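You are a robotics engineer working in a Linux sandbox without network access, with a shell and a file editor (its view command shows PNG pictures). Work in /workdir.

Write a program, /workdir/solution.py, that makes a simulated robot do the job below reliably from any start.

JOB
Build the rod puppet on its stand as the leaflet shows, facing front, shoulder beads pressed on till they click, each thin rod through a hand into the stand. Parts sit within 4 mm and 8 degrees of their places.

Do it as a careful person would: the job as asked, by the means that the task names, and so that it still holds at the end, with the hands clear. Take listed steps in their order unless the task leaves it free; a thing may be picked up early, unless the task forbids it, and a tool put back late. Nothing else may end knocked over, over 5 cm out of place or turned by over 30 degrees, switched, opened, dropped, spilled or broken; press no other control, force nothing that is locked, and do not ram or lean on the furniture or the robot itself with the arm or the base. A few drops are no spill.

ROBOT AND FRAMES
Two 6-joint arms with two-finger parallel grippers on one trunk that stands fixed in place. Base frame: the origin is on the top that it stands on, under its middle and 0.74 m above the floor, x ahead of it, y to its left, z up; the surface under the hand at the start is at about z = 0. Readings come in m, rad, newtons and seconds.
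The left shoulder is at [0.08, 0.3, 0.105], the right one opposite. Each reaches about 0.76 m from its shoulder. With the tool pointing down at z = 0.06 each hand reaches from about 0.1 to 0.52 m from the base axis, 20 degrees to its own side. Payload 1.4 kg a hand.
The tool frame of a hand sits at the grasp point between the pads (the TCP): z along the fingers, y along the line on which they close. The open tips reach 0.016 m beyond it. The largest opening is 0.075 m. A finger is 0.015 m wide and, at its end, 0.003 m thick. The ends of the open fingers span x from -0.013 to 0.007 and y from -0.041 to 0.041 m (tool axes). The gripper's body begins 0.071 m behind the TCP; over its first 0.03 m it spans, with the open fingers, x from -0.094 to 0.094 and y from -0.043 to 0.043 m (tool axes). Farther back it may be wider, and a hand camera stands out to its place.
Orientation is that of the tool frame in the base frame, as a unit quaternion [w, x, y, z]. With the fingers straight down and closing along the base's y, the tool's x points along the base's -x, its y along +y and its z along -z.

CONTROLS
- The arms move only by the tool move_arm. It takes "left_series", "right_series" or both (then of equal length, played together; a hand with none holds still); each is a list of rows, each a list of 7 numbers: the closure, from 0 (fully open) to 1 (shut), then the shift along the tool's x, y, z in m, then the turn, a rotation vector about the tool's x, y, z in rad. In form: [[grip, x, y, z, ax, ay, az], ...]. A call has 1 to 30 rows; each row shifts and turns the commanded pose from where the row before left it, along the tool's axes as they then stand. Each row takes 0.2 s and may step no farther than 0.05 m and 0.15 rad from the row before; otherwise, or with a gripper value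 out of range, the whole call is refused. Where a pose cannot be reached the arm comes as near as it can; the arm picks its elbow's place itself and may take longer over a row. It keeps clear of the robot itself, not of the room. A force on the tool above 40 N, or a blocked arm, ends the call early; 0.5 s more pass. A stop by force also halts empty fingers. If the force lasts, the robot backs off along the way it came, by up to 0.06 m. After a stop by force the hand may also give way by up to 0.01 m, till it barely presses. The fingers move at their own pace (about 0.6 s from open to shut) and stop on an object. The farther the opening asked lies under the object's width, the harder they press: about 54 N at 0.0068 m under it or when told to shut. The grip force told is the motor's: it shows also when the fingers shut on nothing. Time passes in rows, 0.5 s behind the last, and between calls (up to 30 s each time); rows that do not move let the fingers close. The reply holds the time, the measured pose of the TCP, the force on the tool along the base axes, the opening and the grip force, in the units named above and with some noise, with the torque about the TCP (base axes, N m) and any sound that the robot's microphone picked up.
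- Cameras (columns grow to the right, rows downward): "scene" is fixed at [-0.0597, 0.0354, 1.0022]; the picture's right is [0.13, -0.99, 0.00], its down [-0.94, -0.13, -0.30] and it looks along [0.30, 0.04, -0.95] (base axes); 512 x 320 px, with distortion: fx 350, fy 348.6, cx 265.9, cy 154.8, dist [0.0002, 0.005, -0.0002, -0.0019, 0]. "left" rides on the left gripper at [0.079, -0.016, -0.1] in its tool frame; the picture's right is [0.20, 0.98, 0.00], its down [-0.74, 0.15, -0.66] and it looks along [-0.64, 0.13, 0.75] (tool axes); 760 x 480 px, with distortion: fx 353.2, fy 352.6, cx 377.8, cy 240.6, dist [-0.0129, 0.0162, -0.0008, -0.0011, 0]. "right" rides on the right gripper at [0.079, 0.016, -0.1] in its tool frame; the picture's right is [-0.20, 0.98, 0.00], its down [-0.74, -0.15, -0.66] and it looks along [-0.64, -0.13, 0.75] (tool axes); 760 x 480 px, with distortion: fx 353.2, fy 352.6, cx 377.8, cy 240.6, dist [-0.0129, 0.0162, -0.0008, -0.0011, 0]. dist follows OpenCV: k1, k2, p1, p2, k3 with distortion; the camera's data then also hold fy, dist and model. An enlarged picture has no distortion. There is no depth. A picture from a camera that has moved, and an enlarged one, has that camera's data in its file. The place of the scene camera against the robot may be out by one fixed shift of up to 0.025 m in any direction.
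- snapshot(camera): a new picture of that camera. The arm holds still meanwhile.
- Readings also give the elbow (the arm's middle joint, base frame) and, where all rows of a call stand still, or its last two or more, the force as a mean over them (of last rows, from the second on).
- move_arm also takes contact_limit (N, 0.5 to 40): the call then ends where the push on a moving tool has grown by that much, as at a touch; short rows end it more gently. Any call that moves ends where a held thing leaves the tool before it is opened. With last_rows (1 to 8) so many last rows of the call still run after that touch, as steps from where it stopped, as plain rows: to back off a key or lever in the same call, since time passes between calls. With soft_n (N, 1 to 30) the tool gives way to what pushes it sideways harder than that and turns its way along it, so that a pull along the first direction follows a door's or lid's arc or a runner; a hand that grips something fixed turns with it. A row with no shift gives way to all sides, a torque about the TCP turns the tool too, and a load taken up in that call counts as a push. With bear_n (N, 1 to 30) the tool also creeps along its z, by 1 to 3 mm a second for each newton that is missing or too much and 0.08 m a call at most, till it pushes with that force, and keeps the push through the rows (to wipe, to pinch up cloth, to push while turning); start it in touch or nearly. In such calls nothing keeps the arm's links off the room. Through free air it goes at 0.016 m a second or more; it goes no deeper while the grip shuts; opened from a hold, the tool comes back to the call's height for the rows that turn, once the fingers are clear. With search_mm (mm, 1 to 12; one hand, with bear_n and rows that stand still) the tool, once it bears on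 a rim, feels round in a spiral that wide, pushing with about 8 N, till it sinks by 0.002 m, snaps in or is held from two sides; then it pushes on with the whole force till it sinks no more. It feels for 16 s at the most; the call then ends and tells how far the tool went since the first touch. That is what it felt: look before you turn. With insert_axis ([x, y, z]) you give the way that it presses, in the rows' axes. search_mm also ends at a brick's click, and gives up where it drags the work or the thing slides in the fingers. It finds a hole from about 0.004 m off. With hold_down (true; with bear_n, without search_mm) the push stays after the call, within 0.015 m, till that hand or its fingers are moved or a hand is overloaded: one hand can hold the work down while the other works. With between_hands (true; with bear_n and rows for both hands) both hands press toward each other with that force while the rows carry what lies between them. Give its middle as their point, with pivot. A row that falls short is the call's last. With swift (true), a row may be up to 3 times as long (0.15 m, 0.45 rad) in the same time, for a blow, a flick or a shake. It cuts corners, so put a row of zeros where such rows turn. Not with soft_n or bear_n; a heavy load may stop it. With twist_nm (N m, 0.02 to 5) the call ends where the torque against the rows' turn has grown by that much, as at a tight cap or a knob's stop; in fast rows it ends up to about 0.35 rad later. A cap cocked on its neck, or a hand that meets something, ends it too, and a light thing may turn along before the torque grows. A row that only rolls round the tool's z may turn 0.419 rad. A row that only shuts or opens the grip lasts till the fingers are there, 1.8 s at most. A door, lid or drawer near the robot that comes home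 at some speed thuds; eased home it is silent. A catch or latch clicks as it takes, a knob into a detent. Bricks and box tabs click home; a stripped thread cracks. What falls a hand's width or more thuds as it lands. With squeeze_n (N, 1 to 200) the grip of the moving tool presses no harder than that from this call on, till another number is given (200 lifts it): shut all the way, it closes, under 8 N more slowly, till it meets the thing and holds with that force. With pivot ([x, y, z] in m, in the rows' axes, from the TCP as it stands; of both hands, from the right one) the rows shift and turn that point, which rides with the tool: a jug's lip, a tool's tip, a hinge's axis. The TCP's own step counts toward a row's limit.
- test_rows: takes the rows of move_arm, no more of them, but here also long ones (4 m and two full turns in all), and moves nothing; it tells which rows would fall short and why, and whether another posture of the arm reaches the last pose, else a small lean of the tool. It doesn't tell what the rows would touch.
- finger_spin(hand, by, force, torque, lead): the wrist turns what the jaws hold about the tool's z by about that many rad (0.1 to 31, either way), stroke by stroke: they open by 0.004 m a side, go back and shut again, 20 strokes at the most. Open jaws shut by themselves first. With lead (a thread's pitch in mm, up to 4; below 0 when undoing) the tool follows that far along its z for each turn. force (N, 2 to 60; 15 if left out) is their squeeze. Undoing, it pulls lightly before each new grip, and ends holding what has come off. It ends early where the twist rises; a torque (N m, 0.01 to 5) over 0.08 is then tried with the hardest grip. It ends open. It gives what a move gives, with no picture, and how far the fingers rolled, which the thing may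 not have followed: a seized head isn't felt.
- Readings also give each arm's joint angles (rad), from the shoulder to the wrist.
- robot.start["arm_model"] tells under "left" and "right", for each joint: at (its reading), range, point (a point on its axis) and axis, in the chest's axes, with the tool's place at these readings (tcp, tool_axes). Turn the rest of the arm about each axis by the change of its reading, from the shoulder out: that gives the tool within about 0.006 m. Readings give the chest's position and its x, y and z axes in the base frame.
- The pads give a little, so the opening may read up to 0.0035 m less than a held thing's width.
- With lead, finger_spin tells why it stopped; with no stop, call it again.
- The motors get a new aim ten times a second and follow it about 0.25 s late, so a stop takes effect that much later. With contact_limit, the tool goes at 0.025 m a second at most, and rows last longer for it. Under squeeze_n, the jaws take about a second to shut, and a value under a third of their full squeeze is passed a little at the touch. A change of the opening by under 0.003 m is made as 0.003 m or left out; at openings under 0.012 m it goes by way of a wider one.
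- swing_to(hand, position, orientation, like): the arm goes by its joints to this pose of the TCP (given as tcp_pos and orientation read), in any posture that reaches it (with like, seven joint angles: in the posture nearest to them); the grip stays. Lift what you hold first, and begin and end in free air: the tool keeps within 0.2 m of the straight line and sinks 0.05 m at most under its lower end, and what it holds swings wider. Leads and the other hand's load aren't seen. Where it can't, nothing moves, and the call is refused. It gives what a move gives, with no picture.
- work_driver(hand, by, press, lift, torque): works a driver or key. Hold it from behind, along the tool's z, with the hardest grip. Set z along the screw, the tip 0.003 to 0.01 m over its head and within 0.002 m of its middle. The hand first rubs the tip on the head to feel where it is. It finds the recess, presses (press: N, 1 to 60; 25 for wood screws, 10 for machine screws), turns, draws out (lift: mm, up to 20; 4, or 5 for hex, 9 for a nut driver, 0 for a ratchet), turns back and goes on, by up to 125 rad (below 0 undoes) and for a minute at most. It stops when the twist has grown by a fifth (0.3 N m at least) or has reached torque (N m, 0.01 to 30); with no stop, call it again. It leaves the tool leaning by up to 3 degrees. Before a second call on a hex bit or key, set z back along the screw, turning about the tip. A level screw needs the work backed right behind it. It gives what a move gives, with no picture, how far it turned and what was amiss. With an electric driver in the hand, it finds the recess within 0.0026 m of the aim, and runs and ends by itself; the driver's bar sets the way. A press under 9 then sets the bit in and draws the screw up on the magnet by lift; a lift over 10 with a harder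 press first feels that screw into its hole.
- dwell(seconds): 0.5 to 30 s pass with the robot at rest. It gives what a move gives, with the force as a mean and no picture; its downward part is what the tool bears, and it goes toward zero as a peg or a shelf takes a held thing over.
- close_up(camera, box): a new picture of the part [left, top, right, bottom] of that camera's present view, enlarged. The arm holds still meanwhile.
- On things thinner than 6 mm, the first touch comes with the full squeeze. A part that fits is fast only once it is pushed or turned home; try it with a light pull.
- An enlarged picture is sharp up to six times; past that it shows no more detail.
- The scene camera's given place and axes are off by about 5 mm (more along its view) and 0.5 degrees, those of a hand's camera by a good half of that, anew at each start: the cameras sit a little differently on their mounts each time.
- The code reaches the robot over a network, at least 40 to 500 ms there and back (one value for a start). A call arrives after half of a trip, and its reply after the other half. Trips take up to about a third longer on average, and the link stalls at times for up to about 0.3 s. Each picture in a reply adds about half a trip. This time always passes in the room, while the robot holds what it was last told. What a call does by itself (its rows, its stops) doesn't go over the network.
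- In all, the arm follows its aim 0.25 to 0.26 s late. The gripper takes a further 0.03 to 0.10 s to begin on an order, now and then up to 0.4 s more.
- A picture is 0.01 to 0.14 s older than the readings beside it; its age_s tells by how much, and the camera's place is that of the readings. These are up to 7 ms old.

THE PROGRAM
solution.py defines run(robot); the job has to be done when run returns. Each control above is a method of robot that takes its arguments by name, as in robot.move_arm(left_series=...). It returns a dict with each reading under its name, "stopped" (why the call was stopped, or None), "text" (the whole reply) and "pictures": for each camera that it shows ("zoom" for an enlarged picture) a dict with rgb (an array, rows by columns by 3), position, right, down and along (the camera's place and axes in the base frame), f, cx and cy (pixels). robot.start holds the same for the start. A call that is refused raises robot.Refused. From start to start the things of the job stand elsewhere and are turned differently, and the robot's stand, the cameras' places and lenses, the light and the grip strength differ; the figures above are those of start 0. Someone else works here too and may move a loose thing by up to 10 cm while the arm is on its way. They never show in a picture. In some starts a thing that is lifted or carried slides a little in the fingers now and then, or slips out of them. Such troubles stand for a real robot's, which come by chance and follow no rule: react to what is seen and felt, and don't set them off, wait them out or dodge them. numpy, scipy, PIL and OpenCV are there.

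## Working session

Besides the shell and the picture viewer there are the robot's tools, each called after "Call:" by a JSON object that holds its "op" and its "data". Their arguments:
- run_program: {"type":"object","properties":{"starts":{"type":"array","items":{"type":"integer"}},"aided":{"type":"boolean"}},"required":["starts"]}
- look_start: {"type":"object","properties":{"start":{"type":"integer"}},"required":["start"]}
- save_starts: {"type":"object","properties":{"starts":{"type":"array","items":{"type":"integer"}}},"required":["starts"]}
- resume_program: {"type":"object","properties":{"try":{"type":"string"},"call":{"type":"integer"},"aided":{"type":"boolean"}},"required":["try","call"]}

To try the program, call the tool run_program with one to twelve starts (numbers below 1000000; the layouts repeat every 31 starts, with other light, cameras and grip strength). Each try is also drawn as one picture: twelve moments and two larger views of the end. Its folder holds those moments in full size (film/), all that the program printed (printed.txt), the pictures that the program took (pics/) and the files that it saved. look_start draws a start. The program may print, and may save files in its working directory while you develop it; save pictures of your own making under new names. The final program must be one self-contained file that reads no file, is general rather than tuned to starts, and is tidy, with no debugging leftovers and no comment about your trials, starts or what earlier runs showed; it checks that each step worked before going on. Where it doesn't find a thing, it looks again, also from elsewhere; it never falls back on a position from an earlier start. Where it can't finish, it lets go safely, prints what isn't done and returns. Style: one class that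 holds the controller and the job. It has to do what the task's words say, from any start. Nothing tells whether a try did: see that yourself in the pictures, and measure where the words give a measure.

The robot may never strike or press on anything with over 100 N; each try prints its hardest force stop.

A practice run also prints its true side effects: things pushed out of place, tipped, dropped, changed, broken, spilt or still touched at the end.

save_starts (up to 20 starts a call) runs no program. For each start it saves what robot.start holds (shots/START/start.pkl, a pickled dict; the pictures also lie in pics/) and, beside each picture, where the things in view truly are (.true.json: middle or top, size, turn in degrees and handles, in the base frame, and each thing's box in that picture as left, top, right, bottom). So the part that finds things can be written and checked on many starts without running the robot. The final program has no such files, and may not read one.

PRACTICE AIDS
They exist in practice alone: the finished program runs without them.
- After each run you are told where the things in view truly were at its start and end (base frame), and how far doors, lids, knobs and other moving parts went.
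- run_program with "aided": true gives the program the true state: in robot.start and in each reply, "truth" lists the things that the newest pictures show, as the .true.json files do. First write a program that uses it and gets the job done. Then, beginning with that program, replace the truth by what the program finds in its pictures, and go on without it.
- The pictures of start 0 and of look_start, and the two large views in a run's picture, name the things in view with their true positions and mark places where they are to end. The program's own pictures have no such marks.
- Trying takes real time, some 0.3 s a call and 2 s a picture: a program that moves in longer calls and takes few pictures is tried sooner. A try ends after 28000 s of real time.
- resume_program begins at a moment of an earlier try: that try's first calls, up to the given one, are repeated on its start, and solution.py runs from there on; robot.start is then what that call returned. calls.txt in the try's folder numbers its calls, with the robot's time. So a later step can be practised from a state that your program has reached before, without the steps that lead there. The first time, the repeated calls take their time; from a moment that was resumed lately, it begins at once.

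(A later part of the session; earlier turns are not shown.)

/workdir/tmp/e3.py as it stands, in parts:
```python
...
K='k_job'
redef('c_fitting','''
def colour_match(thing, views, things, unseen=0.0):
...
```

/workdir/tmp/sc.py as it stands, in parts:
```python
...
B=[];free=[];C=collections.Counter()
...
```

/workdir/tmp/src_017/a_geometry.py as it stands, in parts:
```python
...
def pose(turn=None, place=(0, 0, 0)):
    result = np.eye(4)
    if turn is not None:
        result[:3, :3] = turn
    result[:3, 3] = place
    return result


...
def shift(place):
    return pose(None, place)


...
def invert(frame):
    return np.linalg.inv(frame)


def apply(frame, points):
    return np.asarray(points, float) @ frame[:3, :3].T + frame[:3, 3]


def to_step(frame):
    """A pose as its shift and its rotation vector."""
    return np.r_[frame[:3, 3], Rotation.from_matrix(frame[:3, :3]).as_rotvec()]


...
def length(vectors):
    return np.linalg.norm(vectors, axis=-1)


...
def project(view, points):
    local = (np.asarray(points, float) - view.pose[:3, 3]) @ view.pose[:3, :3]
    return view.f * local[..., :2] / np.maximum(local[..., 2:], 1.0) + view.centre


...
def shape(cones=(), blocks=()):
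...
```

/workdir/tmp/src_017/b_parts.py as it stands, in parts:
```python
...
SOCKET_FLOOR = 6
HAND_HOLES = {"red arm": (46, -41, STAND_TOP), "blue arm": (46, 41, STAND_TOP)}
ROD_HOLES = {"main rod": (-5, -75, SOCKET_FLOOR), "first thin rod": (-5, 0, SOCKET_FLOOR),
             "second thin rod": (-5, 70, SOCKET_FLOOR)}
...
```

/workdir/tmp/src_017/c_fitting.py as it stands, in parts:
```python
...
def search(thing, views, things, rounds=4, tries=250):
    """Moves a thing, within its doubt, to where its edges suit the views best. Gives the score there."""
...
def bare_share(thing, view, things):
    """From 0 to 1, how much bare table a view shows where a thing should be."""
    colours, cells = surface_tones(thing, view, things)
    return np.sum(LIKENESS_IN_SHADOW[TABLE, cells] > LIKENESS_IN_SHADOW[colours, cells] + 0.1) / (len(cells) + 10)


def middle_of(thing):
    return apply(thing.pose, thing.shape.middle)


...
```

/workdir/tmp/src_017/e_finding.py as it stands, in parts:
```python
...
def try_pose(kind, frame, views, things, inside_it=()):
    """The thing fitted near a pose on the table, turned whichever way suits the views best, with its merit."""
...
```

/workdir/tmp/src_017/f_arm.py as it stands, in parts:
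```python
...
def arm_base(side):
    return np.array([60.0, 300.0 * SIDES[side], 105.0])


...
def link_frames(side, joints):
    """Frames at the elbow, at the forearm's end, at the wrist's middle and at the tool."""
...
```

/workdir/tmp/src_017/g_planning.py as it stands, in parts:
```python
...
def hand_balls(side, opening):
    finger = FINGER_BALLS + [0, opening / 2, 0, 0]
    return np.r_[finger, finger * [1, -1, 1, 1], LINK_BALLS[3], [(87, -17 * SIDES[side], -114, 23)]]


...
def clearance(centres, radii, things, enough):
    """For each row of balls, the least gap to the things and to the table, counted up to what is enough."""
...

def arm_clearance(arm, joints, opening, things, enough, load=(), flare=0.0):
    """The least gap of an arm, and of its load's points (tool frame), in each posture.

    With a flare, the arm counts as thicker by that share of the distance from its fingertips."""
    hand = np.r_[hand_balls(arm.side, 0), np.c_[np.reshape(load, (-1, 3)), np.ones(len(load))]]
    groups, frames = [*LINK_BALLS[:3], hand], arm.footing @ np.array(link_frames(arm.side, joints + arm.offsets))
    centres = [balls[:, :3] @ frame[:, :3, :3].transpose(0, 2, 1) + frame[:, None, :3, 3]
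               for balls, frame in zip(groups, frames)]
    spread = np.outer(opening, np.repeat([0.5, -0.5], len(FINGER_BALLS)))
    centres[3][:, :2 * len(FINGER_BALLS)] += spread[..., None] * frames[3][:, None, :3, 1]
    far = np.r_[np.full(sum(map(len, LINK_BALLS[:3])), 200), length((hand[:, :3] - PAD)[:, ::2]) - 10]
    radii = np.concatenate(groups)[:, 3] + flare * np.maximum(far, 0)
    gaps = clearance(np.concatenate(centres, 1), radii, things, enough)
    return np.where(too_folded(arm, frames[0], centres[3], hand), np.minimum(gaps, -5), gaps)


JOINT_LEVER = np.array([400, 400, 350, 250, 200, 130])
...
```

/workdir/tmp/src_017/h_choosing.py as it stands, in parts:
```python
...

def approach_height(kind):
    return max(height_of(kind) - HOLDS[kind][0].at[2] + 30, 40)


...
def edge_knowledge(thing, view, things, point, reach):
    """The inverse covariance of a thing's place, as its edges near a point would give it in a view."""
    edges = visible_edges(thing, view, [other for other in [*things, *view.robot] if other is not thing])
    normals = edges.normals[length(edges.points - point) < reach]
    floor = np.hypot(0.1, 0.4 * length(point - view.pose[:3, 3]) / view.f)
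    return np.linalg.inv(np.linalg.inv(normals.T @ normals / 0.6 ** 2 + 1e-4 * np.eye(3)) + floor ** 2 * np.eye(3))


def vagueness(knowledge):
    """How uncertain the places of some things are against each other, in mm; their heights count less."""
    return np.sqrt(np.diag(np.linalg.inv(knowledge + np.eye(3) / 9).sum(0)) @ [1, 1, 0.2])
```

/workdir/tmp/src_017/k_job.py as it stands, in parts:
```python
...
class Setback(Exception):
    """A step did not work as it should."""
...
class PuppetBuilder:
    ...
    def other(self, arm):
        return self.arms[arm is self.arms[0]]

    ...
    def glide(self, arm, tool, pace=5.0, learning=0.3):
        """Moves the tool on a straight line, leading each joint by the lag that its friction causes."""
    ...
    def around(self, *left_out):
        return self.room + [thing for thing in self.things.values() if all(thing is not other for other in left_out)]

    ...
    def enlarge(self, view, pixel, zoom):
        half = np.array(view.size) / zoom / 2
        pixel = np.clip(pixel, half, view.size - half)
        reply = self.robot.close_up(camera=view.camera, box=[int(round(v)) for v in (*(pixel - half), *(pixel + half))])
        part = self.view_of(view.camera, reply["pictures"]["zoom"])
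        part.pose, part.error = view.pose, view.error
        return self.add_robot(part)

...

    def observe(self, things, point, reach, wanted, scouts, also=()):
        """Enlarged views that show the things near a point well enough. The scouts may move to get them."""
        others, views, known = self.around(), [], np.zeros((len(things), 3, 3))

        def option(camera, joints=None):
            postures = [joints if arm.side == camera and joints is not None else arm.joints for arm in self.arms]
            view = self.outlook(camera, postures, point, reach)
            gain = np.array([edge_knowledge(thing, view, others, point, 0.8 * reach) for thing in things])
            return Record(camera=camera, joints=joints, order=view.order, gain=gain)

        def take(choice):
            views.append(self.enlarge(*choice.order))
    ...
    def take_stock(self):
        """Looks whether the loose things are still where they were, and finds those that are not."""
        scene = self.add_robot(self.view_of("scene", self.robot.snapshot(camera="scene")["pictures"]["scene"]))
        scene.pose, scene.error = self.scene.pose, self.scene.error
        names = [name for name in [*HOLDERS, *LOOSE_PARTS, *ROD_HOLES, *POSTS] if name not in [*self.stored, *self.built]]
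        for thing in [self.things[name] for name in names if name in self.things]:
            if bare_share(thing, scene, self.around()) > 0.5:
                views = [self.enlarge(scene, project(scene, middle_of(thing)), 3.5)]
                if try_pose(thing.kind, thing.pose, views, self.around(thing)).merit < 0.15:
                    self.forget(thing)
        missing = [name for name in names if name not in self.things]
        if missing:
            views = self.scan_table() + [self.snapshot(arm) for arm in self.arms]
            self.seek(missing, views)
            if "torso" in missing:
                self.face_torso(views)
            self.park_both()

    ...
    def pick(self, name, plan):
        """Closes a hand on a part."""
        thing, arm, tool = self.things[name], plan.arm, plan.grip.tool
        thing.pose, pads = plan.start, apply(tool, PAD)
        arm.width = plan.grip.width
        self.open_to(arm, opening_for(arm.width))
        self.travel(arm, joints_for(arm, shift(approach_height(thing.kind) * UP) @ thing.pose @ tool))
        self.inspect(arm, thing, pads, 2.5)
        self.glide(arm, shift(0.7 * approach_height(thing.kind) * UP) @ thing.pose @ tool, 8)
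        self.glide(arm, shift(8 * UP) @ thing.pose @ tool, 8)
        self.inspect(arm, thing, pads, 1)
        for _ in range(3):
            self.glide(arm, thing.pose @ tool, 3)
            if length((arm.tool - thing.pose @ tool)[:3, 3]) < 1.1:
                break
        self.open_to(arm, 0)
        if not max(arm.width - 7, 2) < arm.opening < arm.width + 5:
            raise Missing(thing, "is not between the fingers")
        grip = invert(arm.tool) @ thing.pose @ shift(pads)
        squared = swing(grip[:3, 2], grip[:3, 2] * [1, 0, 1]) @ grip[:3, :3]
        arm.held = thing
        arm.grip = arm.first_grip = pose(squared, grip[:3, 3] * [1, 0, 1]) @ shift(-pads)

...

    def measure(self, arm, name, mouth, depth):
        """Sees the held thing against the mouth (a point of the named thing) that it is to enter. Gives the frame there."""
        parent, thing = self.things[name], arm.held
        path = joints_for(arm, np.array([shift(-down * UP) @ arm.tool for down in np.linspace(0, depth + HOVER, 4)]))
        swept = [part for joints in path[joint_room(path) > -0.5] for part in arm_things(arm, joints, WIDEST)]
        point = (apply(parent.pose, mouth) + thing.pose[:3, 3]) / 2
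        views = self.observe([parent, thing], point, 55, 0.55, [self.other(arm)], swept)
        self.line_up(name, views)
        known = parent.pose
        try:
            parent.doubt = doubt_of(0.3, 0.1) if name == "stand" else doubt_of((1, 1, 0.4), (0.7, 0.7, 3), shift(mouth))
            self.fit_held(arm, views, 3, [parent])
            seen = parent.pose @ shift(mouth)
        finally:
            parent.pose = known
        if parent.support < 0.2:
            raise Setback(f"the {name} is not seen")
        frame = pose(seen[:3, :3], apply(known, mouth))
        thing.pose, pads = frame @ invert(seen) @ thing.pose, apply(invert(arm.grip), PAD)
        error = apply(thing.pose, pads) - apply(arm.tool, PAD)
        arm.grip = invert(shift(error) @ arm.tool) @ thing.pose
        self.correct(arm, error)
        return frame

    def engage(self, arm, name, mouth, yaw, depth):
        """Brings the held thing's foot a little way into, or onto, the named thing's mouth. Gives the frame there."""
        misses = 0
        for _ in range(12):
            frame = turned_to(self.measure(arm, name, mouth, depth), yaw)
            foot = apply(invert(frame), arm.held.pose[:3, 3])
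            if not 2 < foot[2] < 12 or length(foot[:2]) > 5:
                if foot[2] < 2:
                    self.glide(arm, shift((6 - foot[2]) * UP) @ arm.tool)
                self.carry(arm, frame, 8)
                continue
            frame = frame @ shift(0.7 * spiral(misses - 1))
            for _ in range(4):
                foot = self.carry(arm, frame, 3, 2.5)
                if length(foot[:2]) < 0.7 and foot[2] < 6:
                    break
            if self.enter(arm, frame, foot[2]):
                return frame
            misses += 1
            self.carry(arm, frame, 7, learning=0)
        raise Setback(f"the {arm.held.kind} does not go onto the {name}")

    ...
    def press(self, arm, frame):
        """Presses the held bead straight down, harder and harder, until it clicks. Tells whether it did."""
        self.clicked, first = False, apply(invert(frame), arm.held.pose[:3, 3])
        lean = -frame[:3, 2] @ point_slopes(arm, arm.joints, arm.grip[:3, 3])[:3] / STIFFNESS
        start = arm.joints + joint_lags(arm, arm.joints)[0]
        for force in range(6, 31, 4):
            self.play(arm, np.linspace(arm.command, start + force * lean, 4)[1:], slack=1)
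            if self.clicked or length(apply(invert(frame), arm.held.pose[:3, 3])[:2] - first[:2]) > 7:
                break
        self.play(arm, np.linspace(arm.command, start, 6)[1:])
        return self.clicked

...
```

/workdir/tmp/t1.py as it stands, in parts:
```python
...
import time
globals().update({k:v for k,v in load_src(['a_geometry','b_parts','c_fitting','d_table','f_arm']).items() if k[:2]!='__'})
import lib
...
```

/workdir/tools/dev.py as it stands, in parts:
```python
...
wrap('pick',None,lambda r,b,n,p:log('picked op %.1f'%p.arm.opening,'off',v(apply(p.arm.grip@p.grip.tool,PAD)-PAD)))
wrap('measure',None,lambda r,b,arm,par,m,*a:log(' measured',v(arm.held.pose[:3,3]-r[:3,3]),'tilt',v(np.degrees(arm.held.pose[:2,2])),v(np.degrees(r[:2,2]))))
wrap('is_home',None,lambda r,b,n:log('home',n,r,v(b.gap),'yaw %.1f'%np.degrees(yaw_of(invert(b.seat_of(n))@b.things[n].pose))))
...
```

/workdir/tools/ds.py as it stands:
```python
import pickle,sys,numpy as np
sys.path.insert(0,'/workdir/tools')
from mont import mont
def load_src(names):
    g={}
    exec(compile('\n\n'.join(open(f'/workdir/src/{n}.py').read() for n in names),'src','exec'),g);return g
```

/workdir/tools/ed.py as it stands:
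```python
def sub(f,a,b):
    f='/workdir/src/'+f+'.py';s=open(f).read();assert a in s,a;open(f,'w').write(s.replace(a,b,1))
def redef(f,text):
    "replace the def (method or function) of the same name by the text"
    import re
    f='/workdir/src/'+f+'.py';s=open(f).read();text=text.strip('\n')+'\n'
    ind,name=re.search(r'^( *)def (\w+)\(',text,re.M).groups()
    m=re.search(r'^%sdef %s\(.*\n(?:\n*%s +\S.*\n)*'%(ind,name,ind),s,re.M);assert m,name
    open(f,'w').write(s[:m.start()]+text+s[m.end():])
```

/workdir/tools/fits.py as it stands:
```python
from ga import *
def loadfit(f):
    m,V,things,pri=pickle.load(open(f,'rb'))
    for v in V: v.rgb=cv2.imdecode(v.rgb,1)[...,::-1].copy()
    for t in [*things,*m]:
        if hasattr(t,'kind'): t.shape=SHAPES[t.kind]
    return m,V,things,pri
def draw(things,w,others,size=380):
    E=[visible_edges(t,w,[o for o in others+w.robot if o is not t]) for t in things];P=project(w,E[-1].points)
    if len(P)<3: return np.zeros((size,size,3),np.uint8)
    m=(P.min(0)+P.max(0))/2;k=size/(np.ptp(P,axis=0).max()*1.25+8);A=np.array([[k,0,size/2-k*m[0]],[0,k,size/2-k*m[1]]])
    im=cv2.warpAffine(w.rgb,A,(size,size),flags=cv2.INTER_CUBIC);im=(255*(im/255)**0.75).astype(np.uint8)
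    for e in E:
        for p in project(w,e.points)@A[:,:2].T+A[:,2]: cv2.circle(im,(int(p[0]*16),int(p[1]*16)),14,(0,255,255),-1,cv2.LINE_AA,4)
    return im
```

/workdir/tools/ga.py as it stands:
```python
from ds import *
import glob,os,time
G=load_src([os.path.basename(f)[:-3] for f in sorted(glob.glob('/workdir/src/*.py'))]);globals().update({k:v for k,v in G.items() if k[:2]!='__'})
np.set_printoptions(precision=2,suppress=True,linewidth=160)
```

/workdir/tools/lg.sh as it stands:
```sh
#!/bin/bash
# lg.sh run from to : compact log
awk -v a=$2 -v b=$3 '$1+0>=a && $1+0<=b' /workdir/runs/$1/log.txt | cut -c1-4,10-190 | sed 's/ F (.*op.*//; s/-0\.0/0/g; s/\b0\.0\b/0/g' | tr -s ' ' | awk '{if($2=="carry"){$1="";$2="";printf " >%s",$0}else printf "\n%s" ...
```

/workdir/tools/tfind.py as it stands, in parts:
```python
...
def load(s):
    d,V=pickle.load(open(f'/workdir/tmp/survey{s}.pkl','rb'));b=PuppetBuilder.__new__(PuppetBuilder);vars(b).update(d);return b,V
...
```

View /workdir/tmp/m.png

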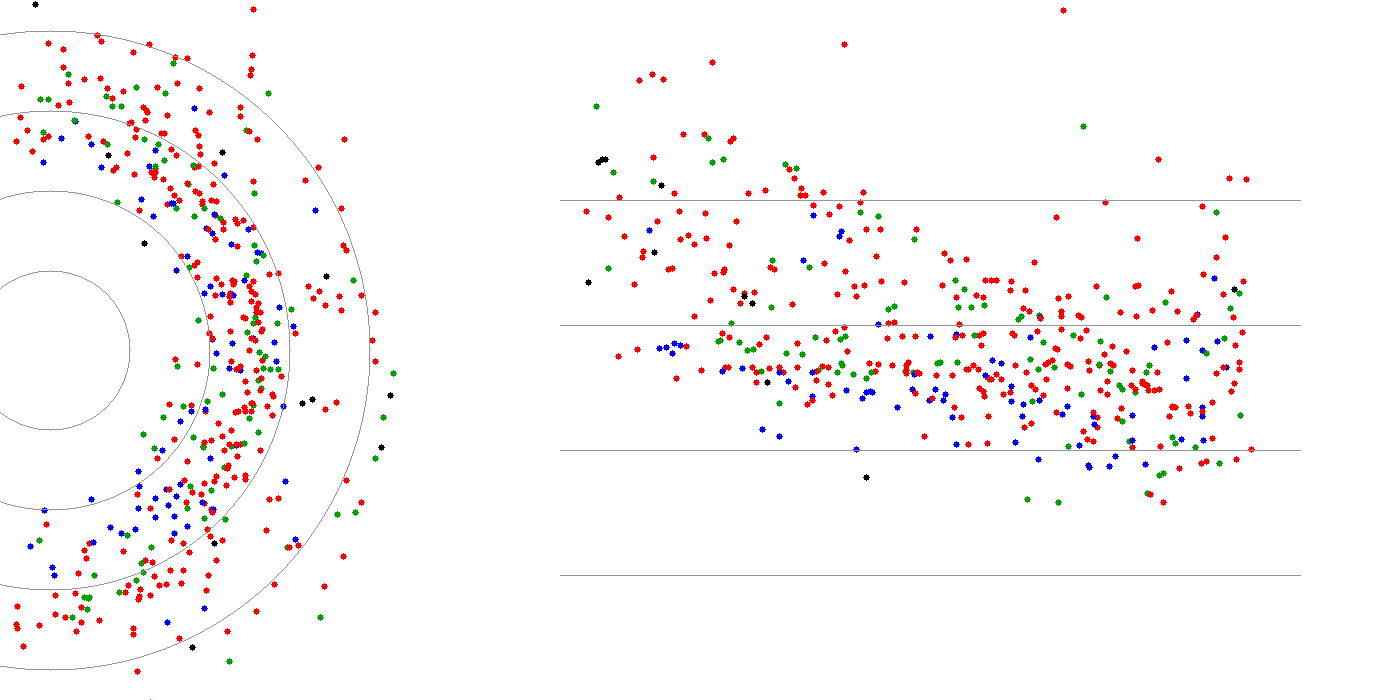

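```bash
cd /workdir && cat > tmp/sc2.py <<'E'
from sc import *
def feats(side,q,op):
    F=link_frames(side,q);H=hand_balls(side,op);c=apply(F[3],H[:,:3])
    return c-arm_base(side)*[1,1,0],apply(invert(F[0]),c),H
for opm in ('given',75,40):
  D=[feats(b.side,b.q,75*(1-b.cl) if opm=='given' else opm) for b in B]
  out=np.array([d[0] for d in D]);loc=np.array([d[1] for d in D]);H=D[0][2]
  grp=np.where(H[:,2]>-12,0,np.where(H[:,2]>-60,1,2));grp[-5:]=3
  def parts(p):
    r=H[:,3]+np.r_[p[0],p[1],0,p[2]][grp]
    plate=length(out-np.clip(out,(-p[3],-p[4],0),(p[3],p[4],p[5])))-p[6]
    l=loc.copy();l[...,2]-=np.clip(l[...,2],-p[7],0)
    up=length(l)-p[8]
    tur=length(out-np.clip(out,(0,0,0),(0,0,p[9])))-p[10]
    return np.array([plate,up,tur])-r
  def res(p): return parts(p).min(2).min(0)
  p0=np.array([0,0,0,36,100,20,25,264,55,75,65.])
  s=least_squares(lambda p:np.r_[res(p),(p-p0)*.02],p0,loss='soft_l1',f_scale=2)
  r=res(s.x);print(opm,s.x.round(),np.percentile(r,[1,5,25,50,75,95,98,100]).round(1),np.bincount(parts(s.x).min(2).argmin(0)),np.bincount(grp[parts(s.x).min(0).argmin(1)]))
  if opm==75:
    for k in np.argsort(-r)[:22]: print(B[k].side,r[k].round(),B[k].q,np.round(B[k].par,1))
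E
python tmp/sc2.py
```

```text
given [ 24.  16.   5. 122. 313.  81. -28. 265.  29.  75.  13.] [-4.8 -0.9 -0.  -0.  -0.   0.5  5.3 45.6] [396  52] [326   4   4 114]
75 [ 34.  25.  14. 115. 274. 137. -37. 262.  16.  75.   9.] [-1.5 -0.  -0.  -0.  -0.  -0.   0.   8. ] [433  15] [395   3   0  50]
right 8.0 [ 0.49 -1.02  2.48  0.87 -0.32  0.29] [  0.3 130.  -49.4  93.3]
right 7.0 [-0.21 -0.88  2.35  1.03  0.01 -0.01] [ -0.2 130.  -36.5  78.3]
left 6.0 [ 0.5  -0.54  2.41  0.89 -0.06  0.15] [  0.5  70.  -22.6 109.7]
left 5.0 [-0.25 -0.61  2.42  1.03  0.05 -0.15] [ -0.2  70.  -17.3  85.2]
right 4.0 [ 0.19 -0.42  2.32  1.13  0.01 -0.05] [  0.2  70.   -6.2 103.8]
left 1.0 [-1.58  0.22  1.52  1.37  0.02 -0.62] [ -1.7 130.   -2.   35. ]
right 1.0 [-1.15 -0.91  2.47  0.74  0.04 -0.04] [ -1.1 130.  -48.3  27.5]
left 1.0 [-0.72 -0.85  2.33  1.08 -0.22  0.32] [ -0.9 130.  -35.3  26.3]
left 1.0 [ 1.48 -0.93  2.32  1.22 -0.27  0.43] [  1.3 130.  -33.2 146.3]
right 0.0 [-0.72 -0.57  2.44  0.84  0.15 -0.31] [ -0.7  70.  -26.6  68.6]
left -0.0 [-1.38  0.19  2.13  0.92  0.78 -1.71] [ -1.1  12.  -45.3 106.5]
right -0.0 [-1.31 -0.33  2.71  0.72  0.5   1.65] [ -0.6  12.   29.  280.9]
left -0.0 [ 0.09 -1.03  2.93  0.46  0.13 -0.13] [  0.2  12.  -45.6 106.1]
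right -0.0 [-0.02 -0.62  2.73  0.44 -0.03  0.04] [ -0.   12.  -33.5  85.7]
right -0.0 [-0.36 -0.94  2.92  0.66  0.79 -0.9 ] [  0.3  12.  -52.3 133.6]
right -0.0 [-0.83 -0.55  2.76  0.5   0.71 -0.96] [ -0.4  12.  -46.5 106.7]
left -0.0 [-0.12 -1.    2.58  0.6  -0.26  0.18] [ -0.3 130.  -56.7  65.2]
left -0.0 [-0.73 -0.55  2.73  0.33  0.25 -0.34] [ -0.6  12.  -38.1  71.8]
right -0.0 [ 0.4  -0.71  2.78  0.49  0.33 -0.46] [  0.6  12.  -37.6 145.2]
left -0.0 [ 0.07 -0.93  2.85  0.57  0.23 -0.29] [  0.2  12.  -39.4 114.7]
right -0.0 [-0.5  -0.7   2.69  0.46  0.02 -0.03] [ -0.5  40.  -39.4  63.2]
left -0.0 [-0.58 -0.83  2.94  0.19  0.22 -0.19] [ -0.4  12.  -49.5  73.2]
40 [ -0.  21.  -8.  23.  94.  48.  10. 269.  44.  75.  37.] [-18.3 -11.8  -3.    0.1   2.6   6.8  74.6 149.8] [174 274] [  0 307   4 137]
```

```bash
cd /workdir && sed -i 's/s=least_squares(lambda p:np.r_\[res(p),(p-p0)\*.02\],p0,loss=.soft_l1.,f_scale=2)/s=least_squares(lambda p:np.r_[res(p),(p-p0)*.05],p0,loss="cauchy",f_scale=4,bounds=([-15,-15,-15,0,0,0,20,100,20,0,20],[30,30,30,60,130,60,90,300,90,160,110]))/; s/\[:22\]/[:14]/' tmp/sc2.py && python tmp/sc2.py
```

```text
given [-12.  -3. -15.  39. 115.  24.  20. 267.  53.  71.  40.] [-19.7 -14.5  -4.4  -0.1   4.1  15.4  73.  153.2] [169 279] [ 41 142 121 144]
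75 [ -4.  13.  -1.  10.  81.  45.  20. 270.  37.  36.  33.] [ -9.1  -5.7  -2.2   0.2   2.1   5.8  74.8 148.7] [165 283] [  0 295   2 151]
right 149.0 [1.36 0.48 1.7  1.14 0.11 0.56] [  1.5  12.   12.3 135.7]
left 147.0 [-1.57  0.3   1.76  1.24  0.29  1.06] [ -1.3  70.   18.8 297.9]
left 141.0 [-1.58  0.22  1.52  1.37  0.02 -0.62] [ -1.7 130.   -2.   35. ]
right 135.0 [ 1.51  0.2   1.89  1.25 -0.81  1.84] [  1.2  70.  -47.7  75.9]
right 131.0 [ 1.54  0.01  2.12  0.73 -0.26  0.71] [  1.5  40.  -21.9 135.1]
right 130.0 [1.24 0.48 1.83 1.12 0.38 0.9 ] [  1.6  12.   27.3 106.6]
left 113.0 [-1.45  0.35  1.88  1.05  0.09  0.57] [ -1.3  12.    9.  333.5]
left 111.0 [-1.38  0.19  2.13  0.92  0.78 -1.71] [ -1.1  12.  -45.3 106.5]
right 92.0 [ 1.38  0.08  2.15  1.    0.38 -1.8 ] [  1.5  12.  -22.2 271.5]
left 74.0 [-1.43  0.21  1.96  1.16  0.09  0.42] [ -1.3  40.   11.9 343.1]
right 42.0 [ 1.66  0.17  2.18  1.17 -0.4  -0.77] [  1.1  40.   30.9 233.8]
left 14.0 [-0.77 -0.16  2.38  1.18 -0.16 -0.56] [-1.2 40.  17.  79.6]
right 11.0 [-0.46 -0.04  2.39  1.18 -0.35 -0.69] [ -1.1  40.   29.5 107.6]
left 9.0 [ 0.48 -0.    2.39  1.17  0.39  0.71] [ 1.2 40.  32.1 71.9]
40 [ -0.  19. -10.  19.  88.  43.  20. 269.  46.  75.  42.] [-18.7 -13.   -3.2  -0.    2.4   6.   74.9 150. ] [180 268] [  0 308   7 133]
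```

```bash
cd /workdir && cat > tmp/sc3.py <<'E'
from sc import *
def feats(side,q,op):
    F=link_frames(side,q);H=hand_balls(side,op);c=apply(F[3],H[:,:3])
    return c-arm_base(side)*[1,1,0],apply(invert(F[0]),c),H
mast=[Record(shape=MAST,pose=np.eye(4))]
def mgap(side,q):
    F=link_frames(side,q);G_=[*LINK_BALLS[:3],hand_balls(side,75)]
    return min((length(apply(f,g[:,:3])[:,:2])-g[:,3]).min() for f,g in zip(F,G_))-35
print('mast',sorted(round(mgap(b.side,b.q)) for b in B)[:20])
B=[b for b in B if mgap(b.side,b.q)>60]
X=[(b.side,b.q,75) for b in B];n=len(X)
for f in glob.glob('runs/01[67]_start*/plays.pkl'):
    for p in pickle.load(open(f,'rb')):
        if "robot's body" in p['text']: X.append((p['side'],p['P'][-1],53 if '5/' in f else 30));print(f[5:15],p['call'],re.search('short by ([\d.]+)',p['text']).group(1),end='; ')
D=[feats(*x) for x in X]
out=np.array([d[0] for d in D]);loc=np.array([d[1] for d in D]);H=D[0][2]
def parts(p):
    r=H[:,3]+p[0]*(np.abs(H[:,2]+35)<25)
    plate=length(out-np.clip(out,(-p[1],-p[2],0),(p[1],p[2],p[3])))-p[4]
    l=loc.copy();l[...,2]-=np.clip(l[...,2],-264,0)
    return np.array([plate,length(l)-p[5]])-r
def res(p): return parts(p).min(2).min(0)
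for hi in (1e-3,30):
  p0=np.array([13,0,81,45,30,37.])
  s=least_squares(lambda p:np.r_[res(p)[:n],(p-p0)*.05],p0,loss='soft_l1',f_scale=4,bounds=(0,[40,hi,130,80,90,90]))
  r=res(s.x);print('\n',s.x.round(),np.percentile(r[:n],[1,5,25,50,75,95,98,99,100]).round(1),r[n:].round())
E
python tmp/sc3.py 2>&1 | grep -v Warn
```

```text
  if "robot's body" in p['text']: X.append((p['side'],p['P'][-1],53 if '5/' in f else 30));print(f[5:15],p['call'],re.search('short by ([\d.]+)',p['text']).group(1),end='; ')
mast [-42, -29, -27, -22, -18, -15, -14, -13, -1, 2, 5, 8, 18, 22, 24, 25, 25, 26, 28, 31]
017_start4 485 0.003; 017_start4 497 0.004; 017_start4 509 0.007; 017_start5 572 0.004; 
 [16.  0. 71. 38. 30. 37.] [-9.1 -6.3 -2.7  0.1  2.4  5.6  6.2  8.1 12.7] [-6. -1. -2.  1.]

 [16. 11. 80. 45. 18. 37.] [-8.6 -5.9 -2.5  0.2  2.5  5.3  6.4  7.6 12.6] [-8.  0. -2. -0.]
```

```bash
cd /workdir && cat > tmp/pr.py <<'E'
import sys;sys.path.insert(0,'/workdir/tools')
from ga import *
for f in sorted(glob.glob(f'runs/{sys.argv[1]}_start*/plays.pkl')):
    P=pickle.load(open(f,'rb'));last=-9;n=0
    for p in P:
        if p['by'][-1]!='press': continue
        T=link_frames(p['side'],p['q'])[3]@shift(PAD)
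        if p['call']>last+1: T0=link_frames(p['side'],p['q0'])[3]@shift(PAD);n+=1;print('\n',f[14:16],p['call'],p['side'][0],'z',T0[:3,2].round(1),end=' ') if n<7 else 0
        last=p['call']
        if n<7 and len(p['P'])==3: print('[%d|%d %d %d r%.0f%s]'%(p['F'][2],*(T-T0)[:3,3].round(),np.degrees(length(to_step(invert(T0)@T)[3:])),'*'*('snap' in p['text'])),end='')
E
python tmp/pr.py 017
```

```text
 0/ 352 r z [ 0.3  0.5 -0.8] [3|0 -1 -1 r0][6|-1 0 -3 r1][11|-2 -1 -4 r1][14|-2 -1 -6 r1*]
 0/ 391 r z [ 0.5  0.3 -0.8] [3|-2 -1 -3 r1][6|-3 -2 -4 r1][10|-4 -3 -6 r2][14|-4 -4 -8 r2*]
 1/ 386 r z [ 0.3  0.4 -0.9] [4|-1 0 -4 r1][5|-2 -1 -5 r1][8|-3 -1 -6 r1][12|-3 -1 -7 r2][15|-4 -1 -9 r2*]
 1/ 429 r z [ 0.5  0.3 -0.8] [3|-1 -2 -2 r1][7|-3 -2 -3 r1][10|-5 -3 -5 r2][12|-6 -3 -8 r3*]
 3/ 352 l z [ 0.4 -0.5 -0.8] [4|-3 1 -3 r1][8|-3 3 -5 r2][10|-5 3 -6 r2][15|-6 4 -8 r3]
 3/ 378 l z [ 0.4 -0.5 -0.8] [3|-1 1 -3 r1][7|-2 2 -4 r1][10|-4 3 -6 r2][17|-4 3 -8 r2*]
 3/ 417 r z [ 0.4  0.5 -0.7] [5|-1 -1 -3 r1][8|-2 -2 -4 r1][12|-4 -3 -6 r2][14|-4 -4 -8 r2*]
 5/ 389 r z [ 0.6 -0.1 -0.8] [4|-2 0 -1 r0][7|-3 1 -2 r1][10|-4 0 -3 r1][14|-5 -1 -5 r2*]
 5/ 431 r z [ 0.1  0.6 -0.8] [5|-1 -3 -3 r1][8|-1 -4 -4 r2][13|-2 -5 -6 r2][15|-3 -5 -7 r2*]
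 6/ 553 r z [ 0.2  0.6 -0.7] [3|-1 -1 -3 r1][6|-1 -2 -5 r1][12|-2 -3 -7 r1][15|-3 -2 -8 r2][18|-3 -3 -11 r2][23|-3 -4 -15 r3*]
 6/ 600 r z [ 0.4  0.4 -0.8] [2|-2 -2 -4 r1][8|-3 -3 -5 r1][11|-4 -4 -7 r2][15|-6 -6 -9 r3]
 6/ 618 r z [ 0.4  0.4 -0.8] [5|-3 -2 -5 r1][8|-3 -3 -6 r2][11|-5 -4 -8 r2][16|-6 -6 -10 r3]
 6/ 633 r z [ 0.4  0.4 -0.8] [2|-1 -1 -4 r1][8|-2 -2 -5 r1][12|-4 -3 -7 r2][14|-5 -5 -9 r3]
 6/ 651 r z [ 0.4  0.4 -0.8] [2|-2 -1 -3 r1][6|-3 -3 -3 r1][11|-4 -4 -6 r2][14|-6 -6 -7 r2]
 6/ 667 r z [ 0.4  0.4 -0.8] [5|-1 -1 -1 r0][8|-2 -1 -2 r1][10|-3 -3 -4 r1][14|-4 -5 -6 r2][18|-5 -6 -8 r2]
```

```bash
cd /workdir && cat > tmp/e1.py <<'E'
import sys;sys.path.insert(0,'tools')
from ed import *
sub('a_geometry','''def to_step(frame):''','''def apply_each(frames, points):
    return points @ frames[:, :3, :3].transpose(0, 2, 1) + frames[:, None, :3, 3]


def to_step(frame):''')
redef('g_planning','''
def too_folded(side, joints, centres, radii):
    """For each posture, whether the hand's balls come too near the upper arm or base, or the wrist too near the axis."""
    elbow, _, wrist, tool = shift(arm_base(side) * [-1, -1, 0]) @ np.array(link_frames(side, joints))
    near = length(wrist[:, :2, 3]) < 65
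    for frames, low, high, berth in ((tool, (0, -71, 0), (0, 71, 38), 42), (invert(elbow) @ tool, -UPPER_ARM * UP, 0, 49)):
        local = apply_each(frames, centres)
        near |= (length(local - np.clip(local, low, high)) < radii + berth).any(1)
    return near
''')
redef('g_planning','''
def arm_clearance(arm, joints, opening, things, enough, load=(), flare=0.0):
    """The least gap of an arm, and of its load's points (tool frame), in each posture.

    With a flare, the arm counts as thicker by that share of the distance from its fingertips."""
    hand = np.r_[hand_balls(arm.side, 0), np.c_[np.reshape(load, (-1, 3)), np.ones(len(load))]]
    finger = np.r_[np.repeat([1, -1], len(FINGER_BALLS)), np.zeros(len(hand) - 2 * len(FINGER_BALLS))]
    opened = hand[:, :3] + np.outer(opening, finger)[..., None] * [0, 0.5, 0]
    frames = arm.footing @ np.array(link_frames(arm.side, joints + arm.offsets))
    centres = np.concatenate(list(map(apply_each, frames, [*(balls[:, :3] for balls in LINK_BALLS[:3]), opened])), 1)
    radii = np.r_[np.concatenate(LINK_BALLS[:3])[:, 3] + 200 * flare,
                  hand[:, 3] + flare * np.maximum(length((hand[:, :3] - PAD)[:, ::2]) - 10, 0)]
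    gaps = clearance(centres, radii, things, enough)
    folded = too_folded(arm.side, joints, opened, hand[:, 3] + 16 * np.abs(finger) * (hand[:, 2] < -10))
    return np.where(folded, np.minimum(gaps, -5), gaps)
''')
sub('c_fitting','return np.sum(LIKENESS_IN_SHADOW[TABLE, cells] >','return np.sum(LIKENESS[TABLE, cells] >')
sub('k_job','''                views = [self.enlarge(scene, project(scene, middle_of(thing)), 3.5)]
                if try_pose(thing.kind, thing.pose, views, self.around(thing)).merit < 0.15:
''','''                view, others = self.enlarge(scene, project(scene, middle_of(thing)), 3.5), self.around(thing)
                if bare_share(thing, view, others) > 0.5 and try_pose(thing.kind, thing.pose, [view], others).merit < 0.15:
''')
sub('k_job','''        for _ in range(3):
            self.glide(arm, thing.pose @ tool, 3)
            if length((arm.tool - thing.pose @ tool)[:3, 3]) < 1.1:
                break
''','''        for allowed in (1.1, 1.1, 2, 2.5, 3):
            self.glide(arm, thing.pose @ tool, 3)
            if length((arm.tool - thing.pose @ tool)[:3, 3]) < allowed:
                break
        else:
            arm.shunned.append(arm.joints)
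            raise Setback(f"the {arm.side} hand does not get to the {name}")
''')
sub('k_job','''        for force in range(6, 31, 4):''','''        for force in range(8, 41, 4):''')
sub('k_job','''[:2] - first[:2]) > 7:''','''[:2] - first[:2]) > 4 + 0.45 * force:''')
E
python tmp/e1.py; cat > tmp/t.py <<'E'
from sc import *
for side in SIDES:
  arm=Record(side=side,footing=np.eye(4),offsets=np.zeros(6))
  print(arm_clearance(arm,np.r_[LOOKOUTS*np.where([1,0,0,0,1,1],SIDES[side],1),[FOLDED]],75,[],50))
  q=np.array([b.q for b in B if b.side==side]);print((arm_clearance(arm,q,75,[],50)>-4.9).sum(),len(q))
  print(arm_clearance(arm,q[:0],np.zeros(0),[],50))
E
python tmp/t.py
```

```text
[50. 50. 50. 50. 50. 50. 50. 50.]
6 224
[]
[50. 50. 50. 50. 50. 50. 50. 50.]
6 224
[]
```

```bash
cd /workdir && cat > tmp/t.py <<'E'
import sys;sys.path.insert(0,'/workdir/tools')
from fits import *
import collections
R={'main rod':6,'thin rod':3,'skirt':27,'sash':20,'torso':16,'red arm':8,'blue arm':8,'bead':7,'collar':17,'head':12,'crown':18}
for run in ('0','3','5','6'):
  out=collections.defaultdict(list)
  calls={int(l.split()[0]) for l in open(f'runs/017_start{run}/log.txt') if 'measured' in l}
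  for f in sorted(glob.glob(f'runs/017_start{run}/fits/*.pkl')):
    if int(os.path.basename(f)[:4]) not in calls: continue
    m,V,things,pri=loadfit(f)
    if len(m)<2 or len(out[m[1].kind])>9: continue
    p,t=m
    if p.kind.endswith('arm'): mouths=[HAND_RING*[1,s,1] for s in (1,-1)]
    else: mouths=[s.seat+s.depth*UP for s in STEPS.values() if s.kind==t.kind]
    mo=min((apply(p.pose,x) for x in mouths),key=lambda x:length(x-t.pose[:3,3]));ft=t.pose[:3,3]
    old=sum(np.array([edge_knowledge(x,v,things,(mo+ft)/2,44) for x in m]) for v in V)
    new=sum(np.array([edge_knowledge(p,v,things,mo,18),edge_knowledge(t,v,things,ft,R[t.kind]+16)]) for v in V)
    out[t.kind].append('%d>%d'%(100*vagueness(old),100*vagueness(new)))
  print(run,'; '.join(k+' '+' '.join(v) for k,v in out.items()))
E
OPENBLAS_NUM_THREADS=1 python tmp/t.py
```

```text
0 main rod 51>52 39>40; skirt 38>41 36>45 34>37; sash 35>37 36>46; torso 37>38 37>40; red arm 31>39 31>41; blue arm 28>33 29>35; bead 35>39 36>40 33>37 34>38; collar 35>37 35>37; head 225>227 46>47; crown 30>34 29>34; thin rod 41>45 34>37 35>46 46>51 36>45 36>58
3 main rod 58>59 43>44 44>45; skirt 33>35 35>38; sash 35>37 34>37; torso 35>37 35>39; red arm 37>81 36>80; blue arm 36>85 37>96; bead 34>37 46>48 48>235 36>39 128>129 33>39 32>38; collar 35>36 38>40; head 48>49 45>49 43>45; crown 29>33 29>35; thin rod 50>53 34>39 36>51 44>49 38>49 34>50 36>56 37>64 43>79
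5 main rod 43>44 49>51; skirt 39>43 38>43 34>37 35>38 38>41 37>40; sash 35>36 34>36; torso 47>53 33>40; red arm 28>229 32>445; blue arm 45>269 48>269 48>269; bead 34>39 35>40 35>88 55>60; collar 35>36 38>40; head 35>38 38>39; crown 38>214 44>223 41>220 41>242; thin rod 36>40 36>42 37>60 51>57 45>57 45>64
6 main rod 43>45 40>41 42>43; skirt 35>37 37>41; sash 34>35 37>42; torso 34>35 36>39; red arm 30>88 31>94 30>39; blue arm 33>83 37>82 37>84 37>83 43>83 37>84 39>84 36>83 36>83 38>83; bead 36>40 36>40 35>39 39>42 35>38 36>292 34>37 39>292 34>38 36>39; collar 34>36 45>49; head 39>40 45>46; crown 31>34 30>35; thin rod 35>39 40>44 48>53
```

```bash
cd /workdir && cat > tmp/e2.py <<'E'
import sys;sys.path.insert(0,'tools')
from ed import *
sub('k_job','''    def observe(self, things, point, reach, wanted, scouts, also=()):
        """Enlarged views that show the things near a point well enough. The scouts may move to get them."""
        others, views, known = self.around(), [], np.zeros((len(things), 3, 3))
''','''    def observe(self, spots, reach, wanted, scouts, also=()):
        """Enlarged views that show some spots (thing, point, radius) well enough. The scouts may move to get them."""
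        others, views, known = self.around(), [], np.zeros((len(spots), 3, 3))
        point = np.mean([at for _, at, _ in spots], 0)
''')
sub('k_job','edge_knowledge(thing, view, others, point, 0.8 * reach) for thing in things','edge_knowledge(thing, view, others, at, radius) for thing, at, radius in spots')
sub('k_job','def measure(self, arm, name, mouth, depth):','def measure(self, arm, name, mouth, depth, wanted):')
sub('k_job','''        point = (apply(parent.pose, mouth) + thing.pose[:3, 3]) / 2
        views = self.observe([parent, thing], point, 55, 0.55, [self.other(arm)], swept)
''','''        spots = [(parent, apply(parent.pose, mouth), 18), (thing, thing.pose[:3, 3], foot_radius(thing.kind) + 16)]
        views = self.observe(spots, 55, wanted, [self.other(arm)], swept)
''')
sub('k_job','self.measure(arm, name, mouth, depth), yaw)','self.measure(arm, name, mouth, depth, 0.62 * 0.8 ** misses), yaw)')
sub('h_choosing','''def approach_height(kind):''','''def foot_radius(kind):
    rims = SHAPES[kind].rims
    return rims[np.abs(rims[:, 2]) < 3, 6].max()


def approach_height(kind):''')
E
python tmp/e2.py; grep -h "home" runs/017_start[0135]/log.txt | cut -c11- | sed 's/ home //; s/True//; s/yaw//' | awk '{k=$1$2; a[k]=a[k] $0 ";"} END{for(k in a) print a[k]}' | sed 's/[a-z]\+ //2g' | cut -c1-260 | sort | head -0; python - <<'E'
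import re,glob,collections
D=collections.defaultdict(list)
for f in sorted(glob.glob('/workdir/runs/017_start*/log.txt')):
    prev=''
    for l in open(f):
        m=re.search(r'home (.*) (True|False) \((.*)\) yaw (.*)',l)
        if m:
            g=[float(x) for x in m.group(3).split()]
            if max(map(abs,g))>1.6: print(f[-9],l[:5],m.group(1),g,m.group(4),'|',prev[17:].strip())
        prev=l
E
```

```text
0  400  second bead [5.5, 4.5, -3.6] -39.9 | l blue arm s54/301 d(-2.5 -1.8 0.1) r(0.3 -1.4 -3.3) bead s48/127 d(2.6 2.6 -3.5) r(0.5 -0.1 -0.0)
0  423  torso [-0.4, 1.7, 0.2] 0.2 | s sash s61/70 d(-0.1 -0.8 -0.1) r(0.8 -0.8 -0.0) torso s57/207 d(-0.7 0.7 0.1) r(0.5 0.4 0.2)
1  172  skirt [-1.9, -0.1, 0.5] -100.8 | rr stand s58/180 d(1.2 0.7 0.0) r(-0.1 -0.2 -0.1) skirt s68/660 d(-0.8 0.7 0.5) r(0.1 0.1 0.0)
1  219  sash [-0.1, 0.3, 1.7] -60.3 | r skirt s59/250 d(0.7 -1.1 -0.2) r(-1.1 -0.9 -0.0) sash s61/520 d(-0.5 0.6 1.4) r(-0.3 0.4 0.0)
1  664  first thin rod [2.2, -2.3, -1.0] -80.7 | l red arm s58/474 d(-0.4 0.1 -0.0) r(-0.4 -1.2 -0.0) thin rod s83/189 d(0.1 0.4 -0.1) r(1.0 0.7 0.0)
1  717  second thin rod [2.7, 0.4, -1.5] -49.6 | s blue arm s65/316 d(0.2 -0.6 0.1) r(0.3 -1.5 -1.4) thin rod s76/134 d(-0.4 1.0 -0.4) r(0.5 1.3 0.0)
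3  623  first thin rod [4.0, 2.3, -0.4] -110.2 | rr red arm s62/346 d(-0.1 0.2 0.0) r(-0.5 -0.9 -1.9) thin rod s67/214 d(1.2 -0.5 0.1) r(-1.2 1.1 -0.0)
4  129  main rod [0.2, 0.4, -3.1] -40.0 | sr stand s64/558 d(-0.3 0.1 0.5) r(-0.5 0.3 -0.1) main rod s81/217 d(-0.1 0.5 -2.7) r(0.0 0.3 0.0)
5  232  sash [-0.7, -0.0, 1.7] -80.2 | r skirt s65/272 d(0.1 0.1 -0.1) r(-0.3 -0.1 -0.0) sash s62/518 d(-0.7 0.4 1.5) r(0.0 0.3 0.0)
5  773  second thin rod [8.2, 1.4, -2.1] -79.7 | l blue arm s25/285 d(-0.3 -0.5 -0.0) r(0.3 -0.2 8.3) thin rod s61/163 d(-0.9 1.0 -0.0) r(0.0 3.5 0.0)
6  103  main rod [-0.7, -0.2, -2.5] -29.4 | r stand s51/245 d(0.3 0.5 0.4) r(-0.3 0.3 0.4) main rod s70/146 d(-0.4 0.3 -2.1) r(-0.3 0.6 -0.0)
6  209  sash [-0.3, 0.0, 1.7] -120.1 | l skirt s67/250 d(-0.0 -0.0 -0.2) r(-0.1 -0.4 -0.0) sash s65/520 d(-0.8 0.1 1.5) r(-0.3 0.5 -0.0)
```

```bash
cd /workdir && python - <<'E'
import cv2,glob,numpy as np
ims=[cv2.imread(glob.glob(f)[0]) for f in('runs/017_start0/ov/0400_bead*','runs/017_start5/ov/0773_thin*')]
w=max(i.shape[1] for i in ims)
im=np.vstack([np.pad(i,((0,0),(0,w-i.shape[1]),(0,0))) for i in ims]);print(im.shape);cv2.imwrite('tmp/m.jpg',im)
E
tools/lg.sh 017_start5 730 780 | cut -c1-700
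```

```text
(958, 1040, 3)

 732 fit lrl stand s56/250 d(0 0 0) r(-0.1 0.1 -0.1) thin rod s59/178 d(-2.8 2.5 1.2) r(0 -0.4 0)
 732 fit lrl stand s56/249 d(0 0 0) r(-0.1 0.1 -0.1) thin rod s52/173 d(-0.4 3.9 0.1) r(0.3 -0.7 0)
 732 measured (-4.4 1.9 10.1) tilt (0.8 0.6) (0.1 0.1) > 3.0 (-0.2 2.1 4.3) > 3.0 (-0.5 2.2 3.2) > 3.0 (-0.6 2.1 3.2) > 3.0 (-0.4 1.7 3.2) > -2.0 (-1.0 1.6 -0.6) > -4.1 (-1.2 1.5 -2.9) > -6.4 (-1.2 1.8 -5.3) > 0 (3.2 5.1 7.6) > 0 (3.2 5.0 10.0) > 0 (2.6 4.6 3.6) > 0 (4.9 7.2 10.3) > 0 (3.6 6.7 2.3) > 0 (6.9 8.9 9.9) > 0 (5.1 8.1 3.6) > 0 (6.1 8.6 10.0) > 0 (4.7 8.4 5.8) > 0 (6.0 7.7 10.1) > 0 (4.7 7.1 4.4) > 0 (6.2 8.0 10.3) > 0 (4.7 6.6 2.8) > 0 (5.1 7.1 10.2) > 0 (4.1 7.3 5.4) > 0 (6.3 7.8 10.4) > 0 (4.3 7.7 3.4) > 0 (4.8 8.6 10.0) > 0 (3.3 7.1 1.1) > 0 (4.1 6.1 10.3) > 0 (5.1 7.0 4.3) > 0 (7.4 8.8 10.2) > 0 (4.7 8.0 3.3) > 0 (4.7 8.1 10.0) > 0 (4.5 7.4 3.4) > 0 (5.9 7.0 10.5) > 0 (3.1 6.1
 768 let go
 773 fit rl blue arm s25/285 d(-0.3 -0.5 0) r(0.3 -0.2 8.3) thin rod s61/163 d(-0.9 1.0 0) r(0 3.5 0)
 773 home second thin rod True (8.2 1.4 -2.1) yaw -79.7
```

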